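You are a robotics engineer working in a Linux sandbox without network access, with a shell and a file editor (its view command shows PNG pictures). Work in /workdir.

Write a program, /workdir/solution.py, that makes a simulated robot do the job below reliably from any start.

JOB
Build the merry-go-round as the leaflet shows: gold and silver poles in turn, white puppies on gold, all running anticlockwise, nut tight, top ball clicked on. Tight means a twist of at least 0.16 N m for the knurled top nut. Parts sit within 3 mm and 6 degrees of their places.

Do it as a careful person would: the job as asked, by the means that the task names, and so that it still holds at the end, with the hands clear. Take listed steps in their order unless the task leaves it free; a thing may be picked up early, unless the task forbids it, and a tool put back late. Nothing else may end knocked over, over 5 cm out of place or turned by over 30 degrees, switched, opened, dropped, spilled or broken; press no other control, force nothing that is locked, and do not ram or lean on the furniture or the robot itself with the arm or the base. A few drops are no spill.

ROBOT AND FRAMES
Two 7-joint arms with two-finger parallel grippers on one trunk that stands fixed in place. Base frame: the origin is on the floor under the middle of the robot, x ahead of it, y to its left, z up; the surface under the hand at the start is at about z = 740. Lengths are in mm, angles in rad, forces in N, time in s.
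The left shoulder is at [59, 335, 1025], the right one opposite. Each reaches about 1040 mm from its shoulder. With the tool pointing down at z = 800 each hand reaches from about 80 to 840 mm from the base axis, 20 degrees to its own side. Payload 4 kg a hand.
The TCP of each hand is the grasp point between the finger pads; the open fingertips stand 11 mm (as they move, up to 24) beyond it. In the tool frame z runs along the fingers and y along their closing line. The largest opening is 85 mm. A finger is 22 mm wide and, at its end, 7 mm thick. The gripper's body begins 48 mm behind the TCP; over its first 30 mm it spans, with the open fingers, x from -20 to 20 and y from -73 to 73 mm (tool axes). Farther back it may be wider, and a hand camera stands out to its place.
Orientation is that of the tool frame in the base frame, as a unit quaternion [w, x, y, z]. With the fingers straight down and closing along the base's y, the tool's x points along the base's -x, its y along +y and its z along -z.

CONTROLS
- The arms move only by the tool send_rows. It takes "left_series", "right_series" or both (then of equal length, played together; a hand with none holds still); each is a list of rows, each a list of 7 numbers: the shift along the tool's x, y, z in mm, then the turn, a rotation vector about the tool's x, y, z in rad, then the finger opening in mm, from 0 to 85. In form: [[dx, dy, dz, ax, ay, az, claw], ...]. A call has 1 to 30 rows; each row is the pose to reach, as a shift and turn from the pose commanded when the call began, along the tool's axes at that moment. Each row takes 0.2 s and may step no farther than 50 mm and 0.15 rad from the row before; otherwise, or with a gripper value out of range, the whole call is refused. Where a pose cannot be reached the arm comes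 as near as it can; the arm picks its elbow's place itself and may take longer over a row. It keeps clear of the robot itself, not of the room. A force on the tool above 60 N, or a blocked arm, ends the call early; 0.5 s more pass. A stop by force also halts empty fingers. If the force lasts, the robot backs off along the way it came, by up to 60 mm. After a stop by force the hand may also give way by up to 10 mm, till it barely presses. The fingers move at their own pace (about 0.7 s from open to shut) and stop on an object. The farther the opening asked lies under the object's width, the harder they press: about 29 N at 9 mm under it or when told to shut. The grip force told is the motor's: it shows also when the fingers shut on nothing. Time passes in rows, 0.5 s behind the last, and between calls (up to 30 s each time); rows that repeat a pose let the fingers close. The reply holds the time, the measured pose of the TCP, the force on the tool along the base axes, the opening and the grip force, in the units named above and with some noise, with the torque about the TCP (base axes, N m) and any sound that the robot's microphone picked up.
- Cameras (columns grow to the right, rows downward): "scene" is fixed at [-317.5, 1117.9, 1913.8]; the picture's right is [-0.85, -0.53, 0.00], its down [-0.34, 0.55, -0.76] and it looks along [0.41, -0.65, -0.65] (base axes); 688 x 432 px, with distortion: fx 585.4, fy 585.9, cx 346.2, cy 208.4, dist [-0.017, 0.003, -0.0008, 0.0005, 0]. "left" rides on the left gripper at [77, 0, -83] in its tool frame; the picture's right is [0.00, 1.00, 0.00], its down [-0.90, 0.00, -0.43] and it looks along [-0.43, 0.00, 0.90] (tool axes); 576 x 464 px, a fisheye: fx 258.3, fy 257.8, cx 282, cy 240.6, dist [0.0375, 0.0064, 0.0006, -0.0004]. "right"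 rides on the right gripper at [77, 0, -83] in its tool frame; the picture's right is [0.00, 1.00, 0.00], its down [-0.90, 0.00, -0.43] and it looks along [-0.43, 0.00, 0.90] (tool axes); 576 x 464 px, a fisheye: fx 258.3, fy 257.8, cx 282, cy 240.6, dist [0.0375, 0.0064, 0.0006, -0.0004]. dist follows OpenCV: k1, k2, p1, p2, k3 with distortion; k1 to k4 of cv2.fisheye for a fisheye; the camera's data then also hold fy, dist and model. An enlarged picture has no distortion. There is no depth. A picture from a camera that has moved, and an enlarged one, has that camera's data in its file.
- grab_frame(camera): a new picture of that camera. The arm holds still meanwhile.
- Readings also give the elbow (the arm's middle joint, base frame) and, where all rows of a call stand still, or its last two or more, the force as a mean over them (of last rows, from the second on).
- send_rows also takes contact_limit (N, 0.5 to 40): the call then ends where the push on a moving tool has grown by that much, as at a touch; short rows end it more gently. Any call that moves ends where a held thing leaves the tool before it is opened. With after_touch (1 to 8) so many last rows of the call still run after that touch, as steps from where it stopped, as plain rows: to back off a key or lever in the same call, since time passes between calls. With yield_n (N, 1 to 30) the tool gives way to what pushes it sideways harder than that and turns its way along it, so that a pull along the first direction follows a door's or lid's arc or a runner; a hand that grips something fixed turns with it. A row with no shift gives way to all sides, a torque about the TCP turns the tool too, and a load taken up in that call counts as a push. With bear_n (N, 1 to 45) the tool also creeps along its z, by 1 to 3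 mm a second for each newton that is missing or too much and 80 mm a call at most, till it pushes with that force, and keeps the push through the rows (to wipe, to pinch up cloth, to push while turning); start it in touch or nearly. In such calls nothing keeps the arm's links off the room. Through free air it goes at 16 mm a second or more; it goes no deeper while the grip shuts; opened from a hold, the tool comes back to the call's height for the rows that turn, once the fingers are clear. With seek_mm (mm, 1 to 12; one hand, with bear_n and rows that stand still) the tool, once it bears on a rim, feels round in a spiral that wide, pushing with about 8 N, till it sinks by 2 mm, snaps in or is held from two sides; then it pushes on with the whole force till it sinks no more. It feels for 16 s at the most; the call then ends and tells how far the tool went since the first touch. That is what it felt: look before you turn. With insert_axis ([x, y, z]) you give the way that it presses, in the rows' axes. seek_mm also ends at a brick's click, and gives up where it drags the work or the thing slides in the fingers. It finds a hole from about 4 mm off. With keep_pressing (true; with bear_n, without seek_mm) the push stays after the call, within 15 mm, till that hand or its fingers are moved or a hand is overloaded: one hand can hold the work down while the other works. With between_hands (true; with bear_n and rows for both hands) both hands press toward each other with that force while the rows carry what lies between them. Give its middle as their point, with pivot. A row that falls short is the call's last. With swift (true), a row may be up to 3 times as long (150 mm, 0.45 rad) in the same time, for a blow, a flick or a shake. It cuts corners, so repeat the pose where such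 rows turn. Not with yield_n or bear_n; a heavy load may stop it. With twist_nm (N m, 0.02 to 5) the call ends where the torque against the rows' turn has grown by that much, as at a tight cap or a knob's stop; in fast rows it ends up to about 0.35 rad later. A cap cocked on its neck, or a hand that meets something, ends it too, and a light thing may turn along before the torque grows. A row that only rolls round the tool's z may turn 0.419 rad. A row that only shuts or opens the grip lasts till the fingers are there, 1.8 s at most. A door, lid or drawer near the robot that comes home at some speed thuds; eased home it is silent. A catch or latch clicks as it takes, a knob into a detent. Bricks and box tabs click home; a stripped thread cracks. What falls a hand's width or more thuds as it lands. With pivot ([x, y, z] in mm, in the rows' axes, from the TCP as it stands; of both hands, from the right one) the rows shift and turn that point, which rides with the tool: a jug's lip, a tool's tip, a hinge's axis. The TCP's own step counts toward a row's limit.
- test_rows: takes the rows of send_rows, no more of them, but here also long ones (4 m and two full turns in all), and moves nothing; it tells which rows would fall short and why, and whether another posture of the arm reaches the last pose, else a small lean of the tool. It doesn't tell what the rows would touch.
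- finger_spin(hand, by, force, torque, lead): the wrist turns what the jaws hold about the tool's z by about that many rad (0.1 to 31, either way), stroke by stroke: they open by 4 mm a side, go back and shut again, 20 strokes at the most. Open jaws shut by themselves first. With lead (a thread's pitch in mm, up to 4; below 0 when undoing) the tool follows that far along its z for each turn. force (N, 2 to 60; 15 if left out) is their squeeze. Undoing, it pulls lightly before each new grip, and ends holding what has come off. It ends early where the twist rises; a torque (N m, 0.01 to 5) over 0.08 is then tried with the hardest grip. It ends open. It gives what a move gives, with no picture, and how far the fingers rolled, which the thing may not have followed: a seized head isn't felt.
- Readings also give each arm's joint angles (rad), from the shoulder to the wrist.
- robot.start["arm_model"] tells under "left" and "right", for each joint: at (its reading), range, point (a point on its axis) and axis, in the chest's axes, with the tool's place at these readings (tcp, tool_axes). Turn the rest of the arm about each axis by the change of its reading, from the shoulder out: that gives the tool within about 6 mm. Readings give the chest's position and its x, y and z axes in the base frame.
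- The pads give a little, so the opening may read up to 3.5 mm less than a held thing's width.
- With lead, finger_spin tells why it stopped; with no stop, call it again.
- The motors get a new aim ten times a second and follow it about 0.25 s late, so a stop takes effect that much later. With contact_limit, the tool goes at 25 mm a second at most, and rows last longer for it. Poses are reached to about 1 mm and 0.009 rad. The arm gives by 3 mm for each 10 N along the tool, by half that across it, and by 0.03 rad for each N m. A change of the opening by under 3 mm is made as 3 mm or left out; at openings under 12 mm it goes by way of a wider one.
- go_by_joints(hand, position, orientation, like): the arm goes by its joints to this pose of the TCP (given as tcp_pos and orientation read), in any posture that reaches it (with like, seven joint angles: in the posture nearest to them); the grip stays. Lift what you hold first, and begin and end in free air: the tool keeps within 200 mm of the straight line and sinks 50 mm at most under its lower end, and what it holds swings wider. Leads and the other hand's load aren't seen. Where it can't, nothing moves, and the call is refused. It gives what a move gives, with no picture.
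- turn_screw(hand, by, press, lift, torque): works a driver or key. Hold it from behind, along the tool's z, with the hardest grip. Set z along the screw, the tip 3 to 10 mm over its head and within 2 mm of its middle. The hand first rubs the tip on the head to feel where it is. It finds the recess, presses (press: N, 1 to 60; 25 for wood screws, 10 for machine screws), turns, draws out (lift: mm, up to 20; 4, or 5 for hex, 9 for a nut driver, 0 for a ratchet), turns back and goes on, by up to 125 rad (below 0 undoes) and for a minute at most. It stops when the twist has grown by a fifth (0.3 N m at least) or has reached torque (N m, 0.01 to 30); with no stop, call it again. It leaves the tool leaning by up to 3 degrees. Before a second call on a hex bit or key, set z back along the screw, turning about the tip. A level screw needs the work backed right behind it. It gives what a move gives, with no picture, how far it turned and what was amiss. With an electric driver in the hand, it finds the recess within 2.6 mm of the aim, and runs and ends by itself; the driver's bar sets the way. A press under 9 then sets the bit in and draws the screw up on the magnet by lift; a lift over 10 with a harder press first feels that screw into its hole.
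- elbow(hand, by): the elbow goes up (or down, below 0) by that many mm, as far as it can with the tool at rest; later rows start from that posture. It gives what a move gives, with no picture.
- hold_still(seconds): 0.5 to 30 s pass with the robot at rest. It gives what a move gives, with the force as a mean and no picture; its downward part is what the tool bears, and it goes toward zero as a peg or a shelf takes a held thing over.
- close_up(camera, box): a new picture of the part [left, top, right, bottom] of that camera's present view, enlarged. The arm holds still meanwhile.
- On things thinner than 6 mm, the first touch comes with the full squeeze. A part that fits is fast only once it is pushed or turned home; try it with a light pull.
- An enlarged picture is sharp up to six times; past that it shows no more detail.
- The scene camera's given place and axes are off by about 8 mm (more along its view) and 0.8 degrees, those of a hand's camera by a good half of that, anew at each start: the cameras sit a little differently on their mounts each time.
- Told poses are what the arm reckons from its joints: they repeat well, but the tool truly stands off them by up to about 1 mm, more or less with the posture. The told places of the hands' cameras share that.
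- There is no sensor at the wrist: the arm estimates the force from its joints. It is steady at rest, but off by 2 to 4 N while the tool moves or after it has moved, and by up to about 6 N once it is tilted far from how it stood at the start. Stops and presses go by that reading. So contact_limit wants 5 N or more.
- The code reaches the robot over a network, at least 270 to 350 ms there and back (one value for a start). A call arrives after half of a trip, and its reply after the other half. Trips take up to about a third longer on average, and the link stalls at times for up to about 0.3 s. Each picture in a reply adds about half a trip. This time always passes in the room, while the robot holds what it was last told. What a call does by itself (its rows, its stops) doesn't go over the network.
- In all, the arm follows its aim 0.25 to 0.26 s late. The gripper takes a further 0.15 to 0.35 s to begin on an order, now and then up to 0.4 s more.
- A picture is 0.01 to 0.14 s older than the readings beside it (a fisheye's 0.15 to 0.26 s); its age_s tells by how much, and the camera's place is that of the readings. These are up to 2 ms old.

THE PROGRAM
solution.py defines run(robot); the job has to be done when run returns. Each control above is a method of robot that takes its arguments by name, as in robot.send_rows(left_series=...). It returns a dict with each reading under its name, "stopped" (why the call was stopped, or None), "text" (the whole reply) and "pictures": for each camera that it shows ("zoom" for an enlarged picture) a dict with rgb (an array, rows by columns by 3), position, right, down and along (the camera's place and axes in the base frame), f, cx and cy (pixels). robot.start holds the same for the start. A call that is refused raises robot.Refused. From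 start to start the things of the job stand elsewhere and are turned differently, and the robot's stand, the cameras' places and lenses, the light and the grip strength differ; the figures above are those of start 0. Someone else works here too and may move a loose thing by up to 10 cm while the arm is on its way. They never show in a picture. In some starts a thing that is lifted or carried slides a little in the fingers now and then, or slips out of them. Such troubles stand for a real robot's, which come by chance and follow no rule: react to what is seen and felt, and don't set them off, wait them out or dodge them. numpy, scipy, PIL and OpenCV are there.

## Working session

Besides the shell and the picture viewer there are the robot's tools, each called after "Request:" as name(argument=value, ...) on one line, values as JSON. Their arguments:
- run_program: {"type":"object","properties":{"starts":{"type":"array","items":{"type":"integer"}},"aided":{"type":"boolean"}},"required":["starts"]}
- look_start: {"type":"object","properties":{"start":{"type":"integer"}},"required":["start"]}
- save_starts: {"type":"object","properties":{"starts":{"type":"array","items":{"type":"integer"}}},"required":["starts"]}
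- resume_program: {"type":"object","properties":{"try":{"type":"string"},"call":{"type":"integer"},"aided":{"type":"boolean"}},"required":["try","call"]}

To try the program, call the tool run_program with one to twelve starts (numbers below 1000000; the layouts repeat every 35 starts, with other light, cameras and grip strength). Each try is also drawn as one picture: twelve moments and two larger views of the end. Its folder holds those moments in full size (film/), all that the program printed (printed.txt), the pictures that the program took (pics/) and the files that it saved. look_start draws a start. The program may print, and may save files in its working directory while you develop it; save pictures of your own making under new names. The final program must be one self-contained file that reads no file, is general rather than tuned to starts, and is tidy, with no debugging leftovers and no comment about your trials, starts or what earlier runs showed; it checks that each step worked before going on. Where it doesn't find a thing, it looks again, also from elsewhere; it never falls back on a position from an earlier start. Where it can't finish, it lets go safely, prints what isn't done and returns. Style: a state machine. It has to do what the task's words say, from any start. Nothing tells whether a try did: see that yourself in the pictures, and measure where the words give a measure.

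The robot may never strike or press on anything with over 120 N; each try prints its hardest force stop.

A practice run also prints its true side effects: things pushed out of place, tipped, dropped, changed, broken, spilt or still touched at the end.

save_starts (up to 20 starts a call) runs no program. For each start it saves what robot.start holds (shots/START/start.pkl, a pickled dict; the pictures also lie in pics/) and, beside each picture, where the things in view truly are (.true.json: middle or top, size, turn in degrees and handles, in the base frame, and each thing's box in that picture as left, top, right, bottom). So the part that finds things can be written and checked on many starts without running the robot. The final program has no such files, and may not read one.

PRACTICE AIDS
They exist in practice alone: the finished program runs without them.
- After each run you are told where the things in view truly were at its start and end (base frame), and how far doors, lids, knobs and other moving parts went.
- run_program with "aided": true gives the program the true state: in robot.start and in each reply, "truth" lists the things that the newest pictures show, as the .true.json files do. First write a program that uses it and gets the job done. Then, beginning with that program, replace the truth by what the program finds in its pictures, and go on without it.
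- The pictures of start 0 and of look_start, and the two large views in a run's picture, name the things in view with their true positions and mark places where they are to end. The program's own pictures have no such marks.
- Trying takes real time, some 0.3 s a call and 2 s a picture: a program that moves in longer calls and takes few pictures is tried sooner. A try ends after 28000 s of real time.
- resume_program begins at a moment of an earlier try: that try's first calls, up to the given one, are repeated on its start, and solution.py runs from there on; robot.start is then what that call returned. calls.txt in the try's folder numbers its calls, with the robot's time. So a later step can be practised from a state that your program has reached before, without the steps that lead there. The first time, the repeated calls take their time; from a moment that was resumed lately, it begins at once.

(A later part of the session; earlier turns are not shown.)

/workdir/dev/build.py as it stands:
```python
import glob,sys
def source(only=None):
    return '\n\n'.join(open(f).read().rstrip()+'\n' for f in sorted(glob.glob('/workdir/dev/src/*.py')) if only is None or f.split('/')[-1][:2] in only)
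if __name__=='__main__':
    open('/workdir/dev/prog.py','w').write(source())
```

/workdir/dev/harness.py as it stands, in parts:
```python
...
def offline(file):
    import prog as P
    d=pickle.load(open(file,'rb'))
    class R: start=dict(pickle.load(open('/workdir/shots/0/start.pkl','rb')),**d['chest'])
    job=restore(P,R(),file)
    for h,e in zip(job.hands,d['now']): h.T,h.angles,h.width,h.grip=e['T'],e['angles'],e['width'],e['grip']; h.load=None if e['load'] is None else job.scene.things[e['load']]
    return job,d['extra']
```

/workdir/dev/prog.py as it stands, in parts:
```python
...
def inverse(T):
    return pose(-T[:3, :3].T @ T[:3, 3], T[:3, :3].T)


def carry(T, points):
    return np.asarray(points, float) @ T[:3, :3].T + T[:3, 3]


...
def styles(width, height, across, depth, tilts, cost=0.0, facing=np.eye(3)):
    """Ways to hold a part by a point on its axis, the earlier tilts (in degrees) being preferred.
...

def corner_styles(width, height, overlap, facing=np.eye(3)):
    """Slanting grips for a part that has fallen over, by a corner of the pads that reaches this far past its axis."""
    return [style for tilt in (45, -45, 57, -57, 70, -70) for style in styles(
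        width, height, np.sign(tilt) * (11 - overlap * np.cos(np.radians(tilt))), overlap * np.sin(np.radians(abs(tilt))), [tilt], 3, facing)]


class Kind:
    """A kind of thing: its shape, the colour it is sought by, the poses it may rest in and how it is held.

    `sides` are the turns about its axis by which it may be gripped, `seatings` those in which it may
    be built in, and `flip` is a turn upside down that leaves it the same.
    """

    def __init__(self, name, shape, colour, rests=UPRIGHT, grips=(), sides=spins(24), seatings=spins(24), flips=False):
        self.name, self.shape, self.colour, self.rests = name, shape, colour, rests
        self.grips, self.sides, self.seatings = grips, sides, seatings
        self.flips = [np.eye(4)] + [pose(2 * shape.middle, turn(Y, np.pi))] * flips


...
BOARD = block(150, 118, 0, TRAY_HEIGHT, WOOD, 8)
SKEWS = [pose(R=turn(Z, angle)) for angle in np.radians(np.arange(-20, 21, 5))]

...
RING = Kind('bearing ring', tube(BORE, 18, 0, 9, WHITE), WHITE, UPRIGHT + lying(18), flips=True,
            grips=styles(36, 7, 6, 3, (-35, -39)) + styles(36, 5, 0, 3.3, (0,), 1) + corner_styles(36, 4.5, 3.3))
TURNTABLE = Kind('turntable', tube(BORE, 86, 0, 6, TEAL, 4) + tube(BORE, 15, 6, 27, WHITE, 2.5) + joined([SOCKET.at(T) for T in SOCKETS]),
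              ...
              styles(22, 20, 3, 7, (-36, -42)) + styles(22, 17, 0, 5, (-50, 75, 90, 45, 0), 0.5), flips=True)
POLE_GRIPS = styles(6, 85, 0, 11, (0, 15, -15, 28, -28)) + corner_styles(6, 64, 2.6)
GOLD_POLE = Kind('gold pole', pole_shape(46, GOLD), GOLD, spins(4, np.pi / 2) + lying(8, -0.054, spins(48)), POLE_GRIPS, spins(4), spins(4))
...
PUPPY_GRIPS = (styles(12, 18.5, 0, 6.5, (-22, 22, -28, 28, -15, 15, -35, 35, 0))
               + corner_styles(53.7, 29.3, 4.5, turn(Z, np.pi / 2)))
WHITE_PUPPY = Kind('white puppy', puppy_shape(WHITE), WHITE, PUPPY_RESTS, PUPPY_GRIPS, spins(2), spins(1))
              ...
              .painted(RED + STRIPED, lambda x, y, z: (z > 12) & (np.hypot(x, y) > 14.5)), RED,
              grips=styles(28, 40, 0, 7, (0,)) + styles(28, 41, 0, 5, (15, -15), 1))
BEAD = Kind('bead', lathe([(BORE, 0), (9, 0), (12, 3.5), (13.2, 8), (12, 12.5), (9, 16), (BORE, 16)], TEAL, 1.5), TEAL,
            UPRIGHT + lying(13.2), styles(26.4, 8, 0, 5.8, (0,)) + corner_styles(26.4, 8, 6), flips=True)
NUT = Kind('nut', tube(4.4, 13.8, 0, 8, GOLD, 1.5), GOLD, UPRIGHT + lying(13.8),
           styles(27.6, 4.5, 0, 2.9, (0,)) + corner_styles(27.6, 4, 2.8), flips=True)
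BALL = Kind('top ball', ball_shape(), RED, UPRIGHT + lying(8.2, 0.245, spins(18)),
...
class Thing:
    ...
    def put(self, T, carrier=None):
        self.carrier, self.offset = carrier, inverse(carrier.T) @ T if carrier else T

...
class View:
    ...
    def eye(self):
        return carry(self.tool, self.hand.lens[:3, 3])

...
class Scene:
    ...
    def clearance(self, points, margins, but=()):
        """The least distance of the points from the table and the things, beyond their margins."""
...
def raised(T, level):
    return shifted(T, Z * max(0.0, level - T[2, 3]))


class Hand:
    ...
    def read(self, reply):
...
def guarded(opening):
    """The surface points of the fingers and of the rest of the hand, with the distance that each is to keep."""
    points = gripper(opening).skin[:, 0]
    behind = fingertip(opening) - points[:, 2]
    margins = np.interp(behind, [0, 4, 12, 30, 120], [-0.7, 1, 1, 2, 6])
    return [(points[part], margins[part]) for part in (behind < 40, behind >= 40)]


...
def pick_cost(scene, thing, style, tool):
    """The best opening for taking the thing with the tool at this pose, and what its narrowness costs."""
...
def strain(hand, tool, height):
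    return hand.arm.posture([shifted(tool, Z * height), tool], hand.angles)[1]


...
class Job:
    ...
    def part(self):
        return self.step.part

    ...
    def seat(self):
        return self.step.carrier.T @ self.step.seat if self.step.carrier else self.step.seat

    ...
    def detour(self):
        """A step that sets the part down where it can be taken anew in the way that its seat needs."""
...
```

```bash
cd /workdir/dev; python3 - <<'E'
p='src/20_parts.py'; s=open(p).read()
old=s[s.index("def corner_styles("):s.index("class Kind:")]
new='''def low_styles(width, height, overlap, tilts, cost, plumb=0, facing=np.eye(3)):
    """Grips close over the table: the lowest corner of the pads reaches past the held point only by the overlap.

    `plumb` is the tilt at which the tool points straight down when the part lies on the table.
    """
    leans = np.radians(np.subtract(tilts, plumb))
    return [styles(width, height, overlap * np.sin(lean) - 11 * np.sign(lean), overlap * np.cos(lean), [tilt], cost + 0.15 * rank, facing)[0]
            for rank, (tilt, lean) in enumerate(zip(tilts, leans))]


def fallen_styles(width, height, overlap, facing=np.eye(3)):
    tilts = np.array([45, 57, 70, 90, 110, 128])
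    return [style for sign in (1, -1) for style in low_styles(width, height, overlap, sign * tilts, 3, sign * 90, facing)]


'''
s=s.replace(old,new)
s=s.replace("+ styles(36, 5, 0, 3.3, (0,), 1) + corner_styles(36, 4.5, 3.3))","+ low_styles(36, 5, 3.3, (0, 20, -20, 45, -45), 1))")
s=s.replace("corner_styles(6, 64, 2.6)","fallen_styles(6, 64, 2.6)").replace("corner_styles(53.7, 29.3, 4.5,","fallen_styles(53.7, 29.3, 4.5,")
s=s.replace("styles(26.4, 8, 0, 5.8, (0,)) + corner_styles(26.4, 8, 6)","low_styles(26.4, 8, 5.8, (0,), 0) + low_styles(26.4, 8, 6, SLANTS, 3)")
s=s.replace("styles(27.6, 4.5, 0, 2.9, (0,)) + corner_styles(27.6, 4, 2.8)","low_styles(27.6, 4.5, 2.9, (0,), 0) + low_styles(27.6, 4.5, 3, SLANTS, 3)")
s=s.replace("+ styles(28, 41, 0, 5, (15, -15), 1))","+ styles(28, 41, 0, 5, (15, -15), 1) + low_styles(28, 41, 7, SLANTS[:2], 3))")
s=s.replace("SKEWS = [","SLANTS = (25, -25, 45, -45)\nSKEWS = [")
open(p,'w').write(s)
E
python3 build.py; cat > t9.py <<'E'
import harness,sys,time
from prog import *
np.set_printoptions(suppress=True)
job,e=harness.offline(sys.argv[1]); th=job.part; job.part.put(raised(job.part.T,746.5))
for hand, style, flip, side in itertools.product(job.hands[1:], th.kind.grips, th.kind.flips, th.kind.sides):
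    tool = th.T @ flip @ side @ inverse(style.grip)
    if tool[2,2]<-0.45: 
        w=tool[:3,3]-hand.arm.hand*tool[:3,2]
        print(hand.side,tool[:3,2].round(2),tool[:3,3].round(),strain(hand,tool,55),pick_cost(job.scene,th,style,tool),np.linalg.norm(w-hand.arm.shoulder).round(),
          [[round(job.scene.clearance(carry(tool,p),m,b),1) for p,m in guarded(o)] for o,b in((6,[th]),(20,[]))], (carry(tool,guarded(6)[0][0])[:,2].min()).round(1))
t=time.time(); print(job.detour().seat.round(2),time.time()-t)
E
python3 t9.py ../runs/016_start7/ck_428.pkl
```

```text
right [-0.28 -0.68 -0.68] [728. -43. 766.] inf (inf, None) 908.0 [[np.float64(2.5), np.float64(-58.1)], [np.float64(0.4), np.float64(-58.1)]] 742.3
right [-0.22 -0.53 -0.82] [726. -48. 768.] inf (inf, None) 862.0 [[np.float64(2.7), np.float64(-37.1)], [np.float64(2.7), np.float64(-37.1)]] 742.2
right [-0.14 -0.35 -0.93] [724. -53. 768.] inf (inf, None) 809.0 [[np.float64(2.6), np.float64(-13.7)], [np.float64(2.7), np.float64(-13.7)]] 741.9
right [-0.01 -0.04 -1.  ] [724. -51. 766.] inf (np.float64(2.1394687469564397), 20) 732.0 [[np.float64(1.8), np.float64(1.7)], [np.float64(0.2), np.float64(1.6)]] 741.1
right [ 0.12  0.28 -0.95] [725. -50. 768.] 0.7812280918040261 (np.float64(1.0474240921790277), 16) 660.0 [[np.float64(2.5), np.float64(10.8)], [np.float64(-0.1), np.float64(6.5)]] 741.8
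right [ 0.22  0.54 -0.81] [722. -57. 768.] 0.770856438307189 (np.float64(0.32377927012492475), 20) 602.0 [[np.float64(2.7), np.float64(15.8)], [np.float64(2.7), np.float64(11.8)]] 742.2
right [-0.28 -0.68 -0.68] [728. -43. 766.] inf (inf, None) 908.0 [[np.float64(2.5), np.float64(-31.1)], [np.float64(0.4), np.float64(-31.8)]] 742.3
right [-0.22 -0.53 -0.82] [726. -48. 768.] inf (inf, None) 862.0 [[np.float64(2.7), np.float64(-19.8)], [np.float64(2.7), np.float64(-20.0)]] 742.2
right [-0.14 -0.35 -0.93] [724. -53. 768.] inf (inf, None) 809.0 [[np.float64(2.6), np.float64(-8.2)], [np.float64(2.7), np.float64(-8.0)]] 741.9
right [-0.01 -0.04 -1.  ] [724. -51. 766.] inf (np.float64(2.1394687469564397), 20) 732.0 [[np.float64(1.8), np.float64(1.7)], [np.float64(0.2), np.float64(1.6)]] 741.1
right [ 0.12  0.28 -0.95] [725. -50. 768.] 0.6164505539392962 (np.float64(1.0474240921790277), 16) 660.0 [[np.float64(2.5), np.float64(10.8)], [np.float64(-0.1), np.float64(6.5)]] 741.8
right [ 0.22  0.54 -0.81] [722. -57. 768.] 0.3935812454811849 (inf, None) 602.0 [[np.float64(2.7), np.float64(-1.1)], [np.float64(2.7), np.float64(-1.1)]] 742.2
[[ -0.04   0.     1.   352.03]
 [  0.     1.     0.    80.  ]
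 [ -1.     0.    -0.04 746.5 ]
 [  0.     0.     0.     1.  ]] 0.8822853565216064
```

```bash
cd /workdir; ls; wc -l dev/src/*.py; cat solution.py; cat dev/harness.py
```

```text
dev
pics
runs
shots
solution.py
start0
   13 dev/src/00_header.py
  290 dev/src/10_geometry.py
  119 dev/src/15_arm.py
  146 dev/src/20_parts.py
  251 dev/src/30_vision.py
  249 dev/src/50_hand.py
  143 dev/src/55_find.py
  138 dev/src/60_plan.py
  471 dev/src/70_job.py
 1820 total
import sys; sys.path.insert(0,'/workdir/dev')
import harness
def run(robot): harness.go(robot,resume='/workdir/runs/015_start7/ck_314.pkl',stop=lambda job,state: len(job.steps)<=2 or job.setbacks>3)
"""development wrapper: logs fits and states, saves overlays, checkpoints"""
import sys,time,pickle,os,copy,traceback; sys.path.insert(0,'/workdir/dev')
import numpy as np, cv2
def instrument(P,robot,pictures=True):
    S=dict(n=0,calls=0,t=0,state='',t0=time.time(),truth=None); log=open('log.txt','w'); os.makedirs('fits',exist_ok=True)
    def say(*a): print(*a,file=log,flush=True)
    P.say=say
    def pr(*a): print(*a); say('  !!',*a)
    P.print=pr
    class R:
        Refused=robot.Refused; start=robot.start
        def __getattr__(s,name):
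            f=getattr(robot,name)
            def g(**kw):
                try: r=f(**kw)
                except robot.Refused as e:
                    say('   REFUSED',name,e,{k:np.round(v,3).tolist() if k!='hand' else v for k,v in kw.items() if 'series' not in k},'from',S.get('q',{}).get(kw.get('hand'))); raise
                S['calls']+=1; S['t']=r.get('t',S['t'])
                if 'left_width' in r: S['q']={h:(r[h+'_joint angles'],r[h+'_tcp_pos']) for h in('left','right')}
                if r.get('truth'):
                    S['truth']=r['truth']; th=r['truth']['things'] if isinstance(r['truth'],dict) else r['truth']; K=S.setdefault('known',{})
                    for t in th: K[t['name']]=t
                    K['poles']=[t for t in th if 'pole' in t['name']]
                extra=[k for k in r if 'sound' in k or 'heard' in k]
                if r.get('stopped') or extra or name in('finger_spin',) or (name=='test_rows' and 'short' in r['text']):
                    say(f"   call {S['calls']+S.get('base',0)} {name} stopped={r.get('stopped')}",{k:r[k] for k in extra},r['text'][-300:] if name=='test_rows' else '',
                        *[f"{h}: F={r[h+'_contact_force']} w={r[h+'_width']} p={r[h+'_tcp_pos']}" for h in('left','right') if h+'_width' in r and (h+'_series' in kw or kw.get('hand')==h)])
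                return r
            return g
    def draw(v,shape,T,solids):
        im=v.picture['rgb'][...,::-1].copy(); pts=v.contour(shape,T,solids,260)[0]
        for u in P.pixels(v.picture,v.local(P.carry(T,pts))): cv2.circle(im,tuple(np.round(u*8).astype(int).tolist()),7,(255,0,255),-1,cv2.LINE_AA,3)
        return im
    def report(tag,views,shape,T,r,solids,axes=np.eye(3),piv=None):
        piv=shape.middle if piv is None else piv; S['n']+=1
        say(f"   {tag}#{S['n']} q={r.quality:.2f} at {P.carry(r.T,piv).round(1)} d={((P.carry(r.T,piv)-P.carry(T,piv))@axes).round(1)} rot={np.degrees(P.rotvec(r.T[:3,:3]@T[:3,:3].T)@axes).round(1)} lean={np.degrees(P.angle_between(r.T[:3,2],P.Z)):.1f}")
        if pictures: cv2.imwrite(f"fits/{S['n']:03d}_{S['state']}.jpg",np.hstack([cv2.resize(draw(v,shape,r.T,solids),(576,576)) for v in views]))
        pickle.dump(dict(views=[dict(pic=v.picture,tool=v.tool,lens=v.hand.lens,green=v.hand.green,width=v.hand.width) for v in views],T=T,found=r.T,state=S['state'],part=S.get('part')),open(f"fits/{S['n']:03d}.pkl",'wb'))
    fit0=P.fit
    def fit(views,shape,T,doubt,solids,*a,**k):
        r=fit0(views,shape,T,doubt,solids,*a,**k)
        if S['state'] not in('survey','take_stock','calibrate','search') and views[0].picture['f']>300 and not S.get('quiet'):
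            report('fit',views,shape,T,r,solids,piv=a[2] if len(a)>2 else k.get('pivot'))
        return r
    P.fit=fit
    def quietly(name,after):
        f0=getattr(P,name)
        def f(*a,**k):
            S['quiet']=S.get('quiet',0)+1
            try: r=f0(*a,**k)
            finally: S['quiet']-=1
            after(r,*a,**k); return r
        setattr(P,name,f)
    quietly('located',lambda r,views,shape,starts,reach,doubt,solids,**k: report('loc',views,shape,starts[0],r,solids,piv=k.get('pivot')))
    quietly('in_fingers',lambda r,view,shape,grip,pivot,solids: report('held',[view],shape,view.tool@grip,r,solids,piv=pivot))
    quietly('measured',lambda r,views,thing,scene: report('meas',views,thing.shape,thing.T,r,scene.solids(scene.riders(thing))))
    cal0=P.calibrate
    def cal(views,shape,T,solids):
        r=cal0(views,shape,T,solids); e=P.inverse(P.LENS)@views[0].hand.lens
        say('   calibrate',len(views),'q',round(r.quality,2),r.T[:3,3].round(1),e[:3,3].round(2),np.degrees(P.rotvec(e[:3,:3])).round(2))
        if pictures: cv2.imwrite(f'fits/cal_{views[0].hand.side}.jpg',np.hstack([cv2.resize(draw(v,shape,r.T,solids),(288,288)) for v in views]))
        return r
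    P.calibrate=cal
    def leans(job):
        T=S.get('known',{}); tt=T.get('teal turntable')
        if not tt or not job.turntable.carrier: return
        out=[]
        for t in T.get('poles',[]):
            c=np.array(t['centre'][:2])-tt['centre'][:2]
            if abs(np.linalg.norm(c)-64)<9 and abs(t['centre'][2]-827)<4: out.append((t['name'][0],round(np.degrees(np.arctan2(c[1],c[0]))),t['tilt']))
        if out: say('   truth leans',out,'table',tt['yaw'],tt['tilt'])
    travel0=P.Hand.travel
    def travel(hand,goal,then=()):
        try: return travel0(hand,goal,then)
        except P.Stuck as e:
            if 'slipped' in str(e): raise
            f=f"stuck_{S['calls']+S.get('base',0)}.pkl"; say('   travel stuck',e,f)
            checkpoint(P,S['job'],S,f,dict(side=hand.side,goal=goal,then=then)); raise
    P.Hand.travel=travel
    enter0=P.Job.enter
    def enter(job,state):
        S['job']=job; S['state']=state.__name__; S['part']=job.part.kind.name if job.steps else None
        say(f"[{S['calls']+S.get('base',0)} t={S['t']:.0f} real={time.time()-S['t0']:.0f}] {state.__name__} {job.part.kind.name if job.steps else ''}")
        if state.__name__=='choose':
            checkpoint(P,job,S); leans(job)
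        if state.__name__=='search': checkpoint(P,job,S,f"pre_{S['calls']+S.get('base',0)}.pkl")
        if state.__name__=='grasp':
            p=job.pick; say('   pick',p.hand.side,'tilt',round(np.degrees(P.angle_between(p.tool[:3,2],-P.Z))),'yaw',round(np.degrees(P.wrap(P.heading(p.tool[:3,1])-np.pi/2))),'open',p.opening,'cost',round(p.cost,2))
        before=[None if t.T is None else t.middle for t in job.scene.things]
        r=enter0(job,state)
        if state.__name__=='take_stock':
            say('   ',[(t.kind.name,None if t.T is None else t.middle.round().astype(int).tolist()) for t in job.large+job.small])
        if state.__name__=='search':
            say('    moved:',[(t.kind.name,None if b is None else b.round().astype(int).tolist(),None if t.T is None else t.middle.round().astype(int).tolist(),None if t.T is None else round(np.degrees(P.angle_between(t.T[:3,2],P.Z)))) for t,b in zip(job.scene.things,before) if (b is None)!=(t.T is None) or b is not None and not any(o is not None and u.kind is t.kind and np.linalg.norm(o-t.middle)<0.5 for u,o in zip(job.scene.things,before))])
        if state.__name__ in('take_stock','search'):
            pickle.dump(dict(log=[dict(hand=v.hand.side,tag='survey',pic=v.picture,tool=v.tool,opening=round(min(85,v.hand.width))) for v in job.views],truth=S['truth'],green={h.side:h.green for h in job.hands},lens={h.side:h.lens for h in job.hands}),open(f"views_{S['calls']+S.get('base',0)}.pkl",'wb'))
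        return r
    P.Job.enter=enter
    return R(),S
def checkpoint(P,job,S,file=None,extra=None):
    th=job.scene.things
    d=dict(things=[(None if t.carrier is None else th.index(t.carrier),t.offset) for t in th],left=sum(1 for s in job.steps if s.carrier),table=job.scene.table,
           hands=[dict(lens=h.lens,claw=h.claw,green=h.green,fisheye=h.fisheye,arm=h.arm.__dict__) for h in job.hands],model=job.robot.start.get('arm_model'))
    d['extra']=extra; d['now']=[dict(T=h.T,angles=h.angles,width=h.width,grip=h.grip,load=None if h.load is None else th.index(h.load)) for h in job.hands]
    d['chest']={k:job.robot.start[k] for k in('chest position','chest axes')}
    pickle.dump(d,open(file or f"ck_{S['calls']+S.get('base',0)}.pkl",'wb'))
def restore(P,robot,file):
    d=pickle.load(open(file,'rb')); st=dict(robot.start)
    if 'left_tcp_pos' not in st: st.update(robot.hold_still(seconds=0.5))
    st['arm_model']=d['model']; st['pictures']={s:h['fisheye'] for s,h in zip(('left','right'),d['hands'])}
    type(robot).start=st; job=P.Job(robot); th=job.scene.things
    for t,(c,o) in zip(th,d['things']): t.carrier=None if c is None else th[c]; t.offset=o
    job.steps=job.steps[len(job.steps)-d['left']:]; job.scene.table=d['table']
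    for h,e in zip(job.hands,d['hands']): h.lens,h.claw,h.green=e['lens'],e['claw'],e['green']
    job.uncalibrated=[]; job.rounds=1
    return job
def go(robot,resume=None,stop=None):
    import prog as P
    R,S=instrument(P,robot)
    if resume:
        job=restore(P,R,resume); state=job.choose; S['base']=int(resume.split('_')[-1][:-4])
    else: job=P.Job(R); state=job.survey
    try:
        while state and not (stop and stop(job,state)): state=job.enter(state)
    except Exception: traceback.print_exc(file=sys.stdout)
    print('left',len(job.steps),'t',S['t'],'real',round(time.time()-S['t0']))
    return job

def offline(file):
    import prog as P
    d=pickle.load(open(file,'rb'))
    class R: start=dict(pickle.load(open('/workdir/shots/0/start.pkl','rb')),**d['chest'])
    job=restore(P,R(),file)
    for h,e in zip(job.hands,d['now']): h.T,h.angles,h.width,h.grip=e['T'],e['angles'],e['width'],e['grip']; h.load=None if e['load'] is None else job.scene.things[e['load']]
    return job,d['extra']
```

```bash
cd /workdir/dev/src; cat 00_header.py 10_geometry.py 15_arm.py
```

```text
"""Builds the puppy merry-go-round as its leaflet shows.

Every part has a geometric model. The hand cameras find the parts by colour and then measure them by
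fitting the models' edges to close pictures. Grips, views and paths are chosen by testing a model of
the gripper against those of the things. The class Job at the end is the state machine.
"""
import functools
import itertools
from collections import Counter, namedtuple

import cv2
import numpy as np
from scipy.spatial.transform import Rotation
# ---------------------------------------------------------------- geometry

X, Y, Z = np.eye(3)
RED, TEAL, GOLD, WHITE, BROWN, WOOD, GREEN, PLAIN, STRIPED = range(9)


def unit(v):
    v = np.asarray(v, float)
    return v / np.maximum(np.linalg.norm(v, axis=-1, keepdims=True), 1e-9)


def turn(axis, angle):
    return Rotation.from_rotvec(np.asarray(axis, float) * angle).as_matrix()


def rotvec(R):
    return Rotation.from_matrix(R).as_rotvec()


def orthonormal(R):
    return Rotation.from_matrix(R).as_matrix()


def pose(p=(0, 0, 0), R=np.eye(3)):
    T = np.eye(4)
    T[:3, :3], T[:3, 3] = R, p
    return T


def inverse(T):
    return pose(-T[:3, :3].T @ T[:3, 3], T[:3, :3].T)


def carry(T, points):
    return np.asarray(points, float) @ T[:3, :3].T + T[:3, 3]


def shifted(T, by):
    return pose(T[:3, 3] + by, T[:3, :3])


def angle_between(a, b):
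    return float(np.arccos(np.clip(unit(a) @ unit(b), -1, 1)))


def least_turn(a, b):
    """The shortest rotation that takes direction a to direction b."""
    axis = np.cross(a, b)
    if np.linalg.norm(axis) < 1e-9:
        axis = np.cross(a, X if abs(a[0]) < 0.9 else Y)
    return turn(unit(axis), angle_between(a, b))


def heading(v):
    return float(np.arctan2(v[1], v[0]))


def wrap(angle, period=2 * np.pi):
    return (angle + period / 2) % period - period / 2


def flat(angle):
    return np.array([np.cos(angle), np.sin(angle), 0.0])


def thin_out(count, most):
    return np.unique(np.linspace(0, count - 1, min(count, most)).astype(int))


def steps(low, high, size):
    count = max(1, round((high - low) / size))
    return low + (np.arange(count) + 0.5) * (high - low) / count


def samples(*columns):
    return np.stack(np.broadcast_arrays(*columns), 1)


class Outline:
    """A closed polygon with its signed distance field."""
    CELL, MARGIN = 0.25, 24.0

    def __init__(self, corners):
        self.corners = np.array(corners, float)
        ahead = np.roll(self.corners, -1, axis=0)
        if (self.corners[:, 0] * ahead[:, 1] - self.corners[:, 1] * ahead[:, 0]).sum() < 0:
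            self.corners = self.corners[::-1]
        self.sides = np.roll(self.corners, -1, axis=0) - self.corners
        self.normals = unit(self.sides[:, ::-1] * [1, -1])
        self.low, self.high = self.corners.min(0) - self.MARGIN, self.corners.max(0) + self.MARGIN
        width, height = np.ceil((self.high - self.low) / self.CELL).astype(int) + 1
        mask = np.zeros((height, width), np.uint8)
        cv2.fillPoly(mask, [np.round((self.corners - self.low) / self.CELL * 16).astype(np.int32)], 1, shift=4)
        outside = cv2.distanceTransform(1 - mask, cv2.DIST_L2, 5)
        inside = cv2.distanceTransform(mask, cv2.DIST_L2, 5)
        self.field = (outside - inside + mask) * self.CELL

    def about_axis(self):
        """For the profile of a solid body: one that has no side along the axis."""
        return Outline([(r or -30, z) for r, z in self.corners]) if self.corners[:, 0].min() == 0 else self

    def distance(self, u, v):
        cu, cv = np.clip(u, self.low[0], self.high[0]), np.clip(v, self.low[1], self.high[1])
        near = self.field[((cv - self.low[1]) / self.CELL + 0.5).astype(int),
                          ((cu - self.low[0]) / self.CELL + 0.5).astype(int)]
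        return near + np.hypot(u - cu, v - cv)

    def walk(self, spacing):
        """Points along the sides, each with the number of its side."""
        counts = np.maximum(1, np.round(np.linalg.norm(self.sides, axis=1) / spacing)).astype(int)
        side = np.repeat(np.arange(len(counts)), counts)
        share = np.concatenate([(np.arange(n) + 0.5) / n for n in counts])
        return self.corners[side] + self.sides[side] * share[:, None], side


class Shape:
    """A rigid body: distance fields, edge samples and coloured surface samples.

    An edge sample is a point, its tangent and the normals of its two faces; a surface sample is a
    point and its normal.
    """

    def __init__(self, fields, edges, skin, colours):
        self.fields, self.edges, self.skin, self.colours = fields, edges, skin, colours
        points = skin[:, 0]
        self.middle, self.half = (points.max(0) + points.min(0)) / 2, (points.max(0) - points.min(0)) / 2
        self.radius = np.linalg.norm(points - self.middle, axis=1).max() + 2

    def __add__(self, other):
        return Shape(self.fields + other.fields, np.concatenate([self.edges, other.edges]),
                     np.concatenate([self.skin, other.skin]), np.concatenate([self.colours, other.colours]))

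    def at(self, T):
        def move(samples):
            moved = samples @ T[:3, :3].T
            moved[:, 0] += T[:3, 3]
            return moved
        back = inverse(T)
        return Shape([(field, frame @ back) for field, frame in self.fields],
                     move(self.edges), move(self.skin), self.colours)

    def painted(self, colour, where):
        """The same body with another colour on the surface points that `where` picks."""
        return Shape(self.fields, self.edges, self.skin, np.where(where(*self.skin[:, 0].T), colour, self.colours))

    def only(self, where):
        """The same body, to be looked for only by the edges and surface points that `where` picks."""
        return Shape(self.fields, self.edges[where(*self.edges[:, 0].T)], *[a[where(*self.skin[:, 0].T)] for a in (self.skin, self.colours)])

    def plain(self):
        """The same body, as an obstacle that is not looked for."""
        return Shape(self.fields, self.edges[:0], self.skin, np.full(len(self.skin), PLAIN))

    def distance(self, points):
        return np.min([field(carry(frame, points)) for field, frame in self.fields], axis=0)

    def hides(self, points, eye):
        """Which of the points lie behind this body, seen from the eye."""
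        way = unit(eye - points)
        along = ((self.middle - points) * way).sum(1)
        miss = np.linalg.norm(points + along[:, None] * way - self.middle, axis=1)
        hidden = np.zeros(len(points), bool)
        travelled = np.maximum(0.8, along - self.radius)
        end = np.minimum(along + self.radius, np.linalg.norm(eye - points, axis=1) - 30)
        live = np.flatnonzero((miss < self.radius) & (travelled < end))
        for step in range(30):
            if not len(live):
                break
            gap = self.distance(points[live] + way[live] * travelled[live, None])
            hidden[live] = gap < -0.3
            travelled[live] += np.maximum(gap, 0.8 + 0.1 * step)
            live = live[~hidden[live] & (travelled[live] < end[live])]
        return hidden

    def contour(self, eye, most, wanted):
        """Wanted edge points seen from the eye, the direction across each, and which ones are silhouette."""
        point, tangent, first, second = self.edges.transpose(1, 0, 2)
        sight = eye - point
        a, b = (first * sight).sum(1) > 0, (second * sight).sum(1) > 0
        crease = (first * second).sum(1) < np.cos(0.5)
        pick = np.flatnonzero((a != b) | (crease & a))
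        pick = pick[wanted(point[pick])]
        pick = pick[thin_out(len(pick), 2 * most)]
        pick = pick[~self.hides(point[pick] + 0.3 * unit(first[pick] + second[pick]), eye)]
        pick = pick[thin_out(len(pick), most)]
        across = unit(np.cross(tangent[pick], sight[pick]))
        across *= np.where((across * (first[pick] + second[pick])).sum(1) < 0, -1, 1)[:, None]
        return point[pick], across, (a != b)[pick]

    def face(self, eye, most, wanted):
        """Wanted surface points well seen from the eye, their colours, and which share of all they stand for."""
        point, normal = self.skin.transpose(1, 0, 2)
        facing = np.flatnonzero((normal * unit(eye - point)).sum(1) > 0.35)
        pick = np.random.default_rng(0).permutation(facing[wanted(point[facing])])
        share, pick = len(pick) / max(len(facing), 1), pick[:2 * most]
        pick = pick[~self.hides(point[pick] + 0.3 * normal[pick], eye)][:most]
        return point[pick], self.colours[pick], share


def lathe(profile, colour=PLAIN, spacing=2.0):
    """A body turned about z from a closed profile of (radius, height) corners."""
    outline = Outline(profile)
    section = outline.about_axis()

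    def ring(vector, angles):
        return np.c_[vector[0] * np.cos(angles), vector[0] * np.sin(angles), np.full(len(angles), vector[1])]

    def spread(radius):
        return np.linspace(0, 2 * np.pi, int(max(12, 2 * np.pi * radius / spacing)), endpoint=False)

    edges, skin = [], []
    for k, corner in enumerate(outline.corners):
        if corner[0] > 0:
            angles = spread(1.5 * corner[0])
            edges.append(np.stack([ring(corner, angles), ring((1, 0), angles + np.pi / 2),
                                   ring(outline.normals[k - 1], angles), ring(outline.normals[k], angles)], 1))
    angles = np.linspace(0, 2 * np.pi, 72, endpoint=False)
    for point, k in zip(*outline.walk(spacing / 1.5)):
        if point[0] > 0 and outline.normals[k, 0] > 0.1:
            edges.append(np.stack([ring(point, angles), ring(unit(outline.sides[k]), angles),
                                   ring(outline.normals[k], angles - np.pi / 72),
                                   ring(outline.normals[k], angles + np.pi / 72)], 1))
    for point, k in zip(*outline.walk(spacing)):
        if point[0] > 0:
            skin.append(np.stack([ring(point, spread(point[0])), ring(outline.normals[k], spread(point[0]))], 1))
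    skin = np.concatenate(skin)
    return Shape([(lambda p: section.distance(np.hypot(p[:, 0], p[:, 1]), p[:, 2]), np.eye(4))],
                 np.concatenate(edges), skin, np.full(len(skin), colour))


def square(profile, colour=PLAIN, spacing=1.5):
    """A body of square section about z from a closed profile of (half width, height) corners."""
    outline = Outline(profile)
    section = outline.about_axis()
    edges, skin = [], []
    for k, (half, z) in enumerate(outline.corners):
        if half > 0:
            (r0, z0), (r1, z1) = outline.normals[k - 1], outline.normals[k]
            edges.append(samples(samples(half, steps(-half, half, spacing / 1.5), z), Y, [r0, 0, z0], [r1, 0, z1]))
    for (half, z), k in zip(*outline.walk(spacing)):
        if half > 0:
            (dr, dz), (nr, nz) = outline.sides[k], outline.normals[k]
            edges.append(np.array([[[half, half, z], unit([dr, dr, dz]), [nr, 0, nz], [0, nr, nz]]]))
            skin.append(samples(samples(half, steps(-half, half, spacing), z), [nr, 0, nz]))
    edges, skin = (np.concatenate([np.concatenate(side) @ turn(Z, k * np.pi / 2) for k in range(4)]) for side in (edges, skin))
    return Shape([(lambda p: section.distance(np.abs(p[:, :2]).max(1), p[:, 2]), np.eye(4))],
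                 edges, skin, np.full(len(skin), colour))


def prism(corners, half_width, colour=PLAIN, spacing=2.0):
    """A body drawn out along y from an outline of (x, z) corners."""
    outline = Outline(corners)

    def lift(points, y):
        points = np.atleast_2d(points)
        return np.stack(np.broadcast_arrays(points[:, 0], y, points[:, 1]), 1)

    def field(p):
        across, along = outline.distance(p[:, 0], p[:, 2]), np.abs(p[:, 1]) - half_width
        return np.hypot(np.maximum(across, 0), np.maximum(along, 0)) + np.minimum(np.maximum(across, along), 0)

    (x0, z0), (x1, z1) = outline.corners.min(0), outline.corners.max(0)
    grid = np.stack(np.meshgrid(steps(x0, x1, spacing), steps(z0, z1, spacing)), -1).reshape(-1, 2)
    grid = grid[outline.distance(*grid.T) < 0]
    rim, side = outline.walk(spacing / 1.5)
    edges, skin = [], []
    for sign in (-1, 1):
        edges.append(samples(lift(rim, sign * half_width), lift(unit(outline.sides[side]), 0),
                             lift(outline.normals[side], 0), sign * Y))
        skin.append(samples(lift(grid, sign * half_width), sign * Y))
    for y in steps(-half_width, half_width, spacing / 1.5):
        edges.append(samples(lift(outline.corners, y), Y, lift(np.roll(outline.normals, 1, 0), 0),
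                             lift(outline.normals, 0)))
    rim, side = outline.walk(spacing)
    for y in steps(-half_width, half_width, spacing):
        skin.append(samples(lift(rim, y), lift(outline.normals[side], 0)))
    skin = np.concatenate(skin)
    return Shape([(field, np.eye(4))], np.concatenate(edges), skin, np.full(len(skin), colour))


def block(half_x, half_y, bottom, top, colour=PLAIN, spacing=2.0):
    return prism([(-half_x, bottom), (half_x, bottom), (half_x, top), (-half_x, top)], half_y, colour, spacing)


def tube(bore, radius, bottom, top, colour=PLAIN, spacing=2.0):
    return lathe([(bore, bottom), (radius, bottom), (radius, top), (bore, top)], colour, spacing)


def joined(shapes):
    return functools.reduce(Shape.__add__, shapes)
# ---------------------------------------------------------------- arms

LENS = pose([76.8, 0, -82.7], turn(Y, -np.radians(25.5)) @ turn(Z, np.pi / 2))


def tool_axes(yaw, tilt=0.0):
    """Fingers down and the camera toward the robot, then tilted (the camera rises) and turned."""
    return turn(Z, yaw) @ np.diag([-1.0, 1, -1]) @ turn(Y, tilt)


def fingertip(opening):
    """How far the fingertips stand beyond the TCP."""
    return np.sqrt(57.5 ** 2 - (opening / 2 - 5.7) ** 2) - 33


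def bar(start, end, half_x, half_thickness, spacing):
    """A link with blunt ends between two (y, z) points of the tool frame."""
    start, end = np.array([0, *start]), np.array([0, *end])
    length, t = np.linalg.norm(end - start), half_thickness
    corners = [(-t, -0.4 * t), (-0.4 * t, -t), (0.4 * t, -t), (t, -0.4 * t)]
    corners += [(-x, length - z) for x, z in corners]
    along = unit(end - start)
    return prism(corners, half_x, spacing=spacing).at(pose(start, np.column_stack([np.cross(X, along), X, along])))


@functools.cache
def gripper_body():
    palm = prism([(-20, -48), (20, -48), (41, -80), (41, -100), (-41, -100), (-41, -80)], 20, spacing=5)
    wrist = lathe([(0, -76), (20, -76), (32, -93), (39, -95), (39, -142), (46, -150), (46, -356), (0, -356)], spacing=9)
    return (palm.at(pose(R=turn(Z, np.pi / 2))) + wrist + block(12, 21, -123, -82, spacing=4).at(pose([-37, 0, 0]))
            + block(18, 17, -30, -4, spacing=5).at(LENS) + prism([(37, -128), (37, -113), (70, -98), (70, -113)], 12, spacing=6)
            + block(24, 47, -176, -128, spacing=8).at(pose([59, 0, 0])))


@functools.cache
def gripper(opening):
    """The whole hand in the tool frame, at an opening in whole mm."""
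    pad, tip = opening / 2, fingertip(opening)
    knuckle = (55 + 7 * opening / 85, -63 - 24 * opening / 85)
    finger = (block(11, 3.75, tip - 37.5, tip, spacing=2.5).at(pose([0, pad + 3.75, 0]))
              + block(9, 3, tip - 40, tip - 5, spacing=3).at(pose([0, pad + 10, 0]))
              + bar((13.2, -77), (pad + 7.5, tip - 45), 19.5, 6.5, 4)
              + bar((pad + 25.5, tip - 51), knuckle, 13.5, 6.5, 4)
              + bar((pad + 9, tip - 44), (pad + 25.5, tip - 51), 13.5, 6, 5)
              + bar((30, -83), knuckle, 13.5, 6.5, 6))
    return gripper_body() + finger + finger.at(pose(R=turn(Z, np.pi)))


class Arm:
    """The kinematics of one arm, from the robot's own model of it."""
    SWIVELS = np.radians(np.arange(-84, 85, 7.0))

    def __init__(self, model, chest):
        self.rest, (self.low, self.high) = np.array(model['at']), np.array(model['range']).T
        self.points, self.axes = carry(chest, model['point']), unit(model['axis']) @ chest[:3, :3].T
        self.tool = chest @ pose(model['tcp'], orthonormal(np.transpose(model['tool_axes'])))
        self.shoulder, elbow, wrist = self.points[1::2]
        self.side = np.sign(self.shoulder[1])
        self.upper, self.lower, self.hand = np.linalg.norm(np.diff([self.shoulder, elbow, wrist, self.tool[:3, 3]], axis=0), axis=1)
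        rough = self.chain(unit(elbow - self.shoulder)[None], unit(wrist - elbow)[None], self.tool)
        self.signs = np.sign((rough[0, 1:-1] * self.axes).sum(1))
        rough[0, 1:-1] = self.axes * self.signs[:, None]
        self.rest_twists = self.twists(rough)[0]

    @staticmethod
    def chain(upper, lower, tool):
        first = unit(np.cross(Z, upper))
        first *= np.where(first[:, 1:2] < 0, -1, 1)
        return np.stack(np.broadcast_arrays(Y, Z, first, upper, unit(np.cross(upper, lower)), lower,
                                            unit(np.cross(lower, tool[:3, 2])), tool[:3, 2], tool[:3, 1]), 1)

    @staticmethod
    def twists(chain):
        before, axis, after = chain[:, :-2], chain[:, 1:-1], chain[:, 2:]
        return np.arctan2((np.cross(before, after) * axis).sum(-1), (before * after).sum(-1))

    def forward(self, angles):
        """The tool's pose and the places of shoulder, elbow and wrist."""
        T, joints = np.eye(4), []
        for point, axis, angle in zip(self.points, self.axes, angles - self.rest):
            joints.append(carry(T, point))
            R = turn(axis, angle)
            T = T @ pose(point - R @ point, R)
        return T @ self.tool, np.array(joints[1::2])

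    def postures(self, T):
        """For each swivel of the elbow, joint angles near those that give the pose, and their strain."""
        wrist = T[:3, 3] - self.hand * T[:3, 2]
        span, way = np.linalg.norm(wrist - self.shoulder), unit(wrist - self.shoulder)
        along = (span ** 2 + self.upper ** 2 - self.lower ** 2) / (2 * span)
        if not self.upper - self.lower < span < self.upper + self.lower - 12:
            return np.zeros((len(self.SWIVELS), 7)), np.full(len(self.SWIVELS), np.inf)
        up = unit(Z - way * way[2])
        out = np.outer(np.cos(self.SWIVELS), up) + np.outer(np.sin(self.SWIVELS), np.cross(way, up))
        elbow = self.shoulder + along * way + np.sqrt(self.upper ** 2 - along ** 2) * out
        twists = self.twists(self.chain(unit(elbow - self.shoulder), unit(wrist - elbow), T))
        angles = wrap(self.rest + self.signs * (twists - self.rest_twists))
        room = np.minimum(angles - self.low, self.high - angles)
        inward = self.side * (self.shoulder[1] - elbow[:, 1])
        strain = (3 * np.exp(-room / 0.18).sum(1) + 0.6 * self.SWIVELS ** 2 + 0.1 * angles[:, 0] ** 2
                  + (np.maximum(inward, 0) / 200) ** 2)
        return angles, np.where((room.min(1) > 0.09) & (elbow[:, 2] > 1080), strain, np.inf)

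    def posture(self, poses, now=None):
        """The easiest joint angles for the first pose from which the others follow, and the strain."""
        angles, strains = zip(*map(self.postures, poses))
        strain = np.max(strains, axis=0)
        for before, after in zip(angles, angles[1:]):
            strain[np.abs(after - before)[:, 3:].max(1) > 1.6] = np.inf
        if now is not None:
            strain = strain + 0.25 * np.abs(angles[0] - now).max(1)
        return angles[0][strain.argmin()], strain.min()

    def nearest(self, T, now):
        """The joint angles for the pose that lie nearest to the present ones, if any lie near."""
        angles, _ = self.postures(T)
        usable = ((angles > self.low) & (angles < self.high)).all(1)
        gap = np.where(usable, np.abs(angles - now).max(1), np.inf)
        return angles[gap.argmin()] if gap.min() < 1.4 else None
```

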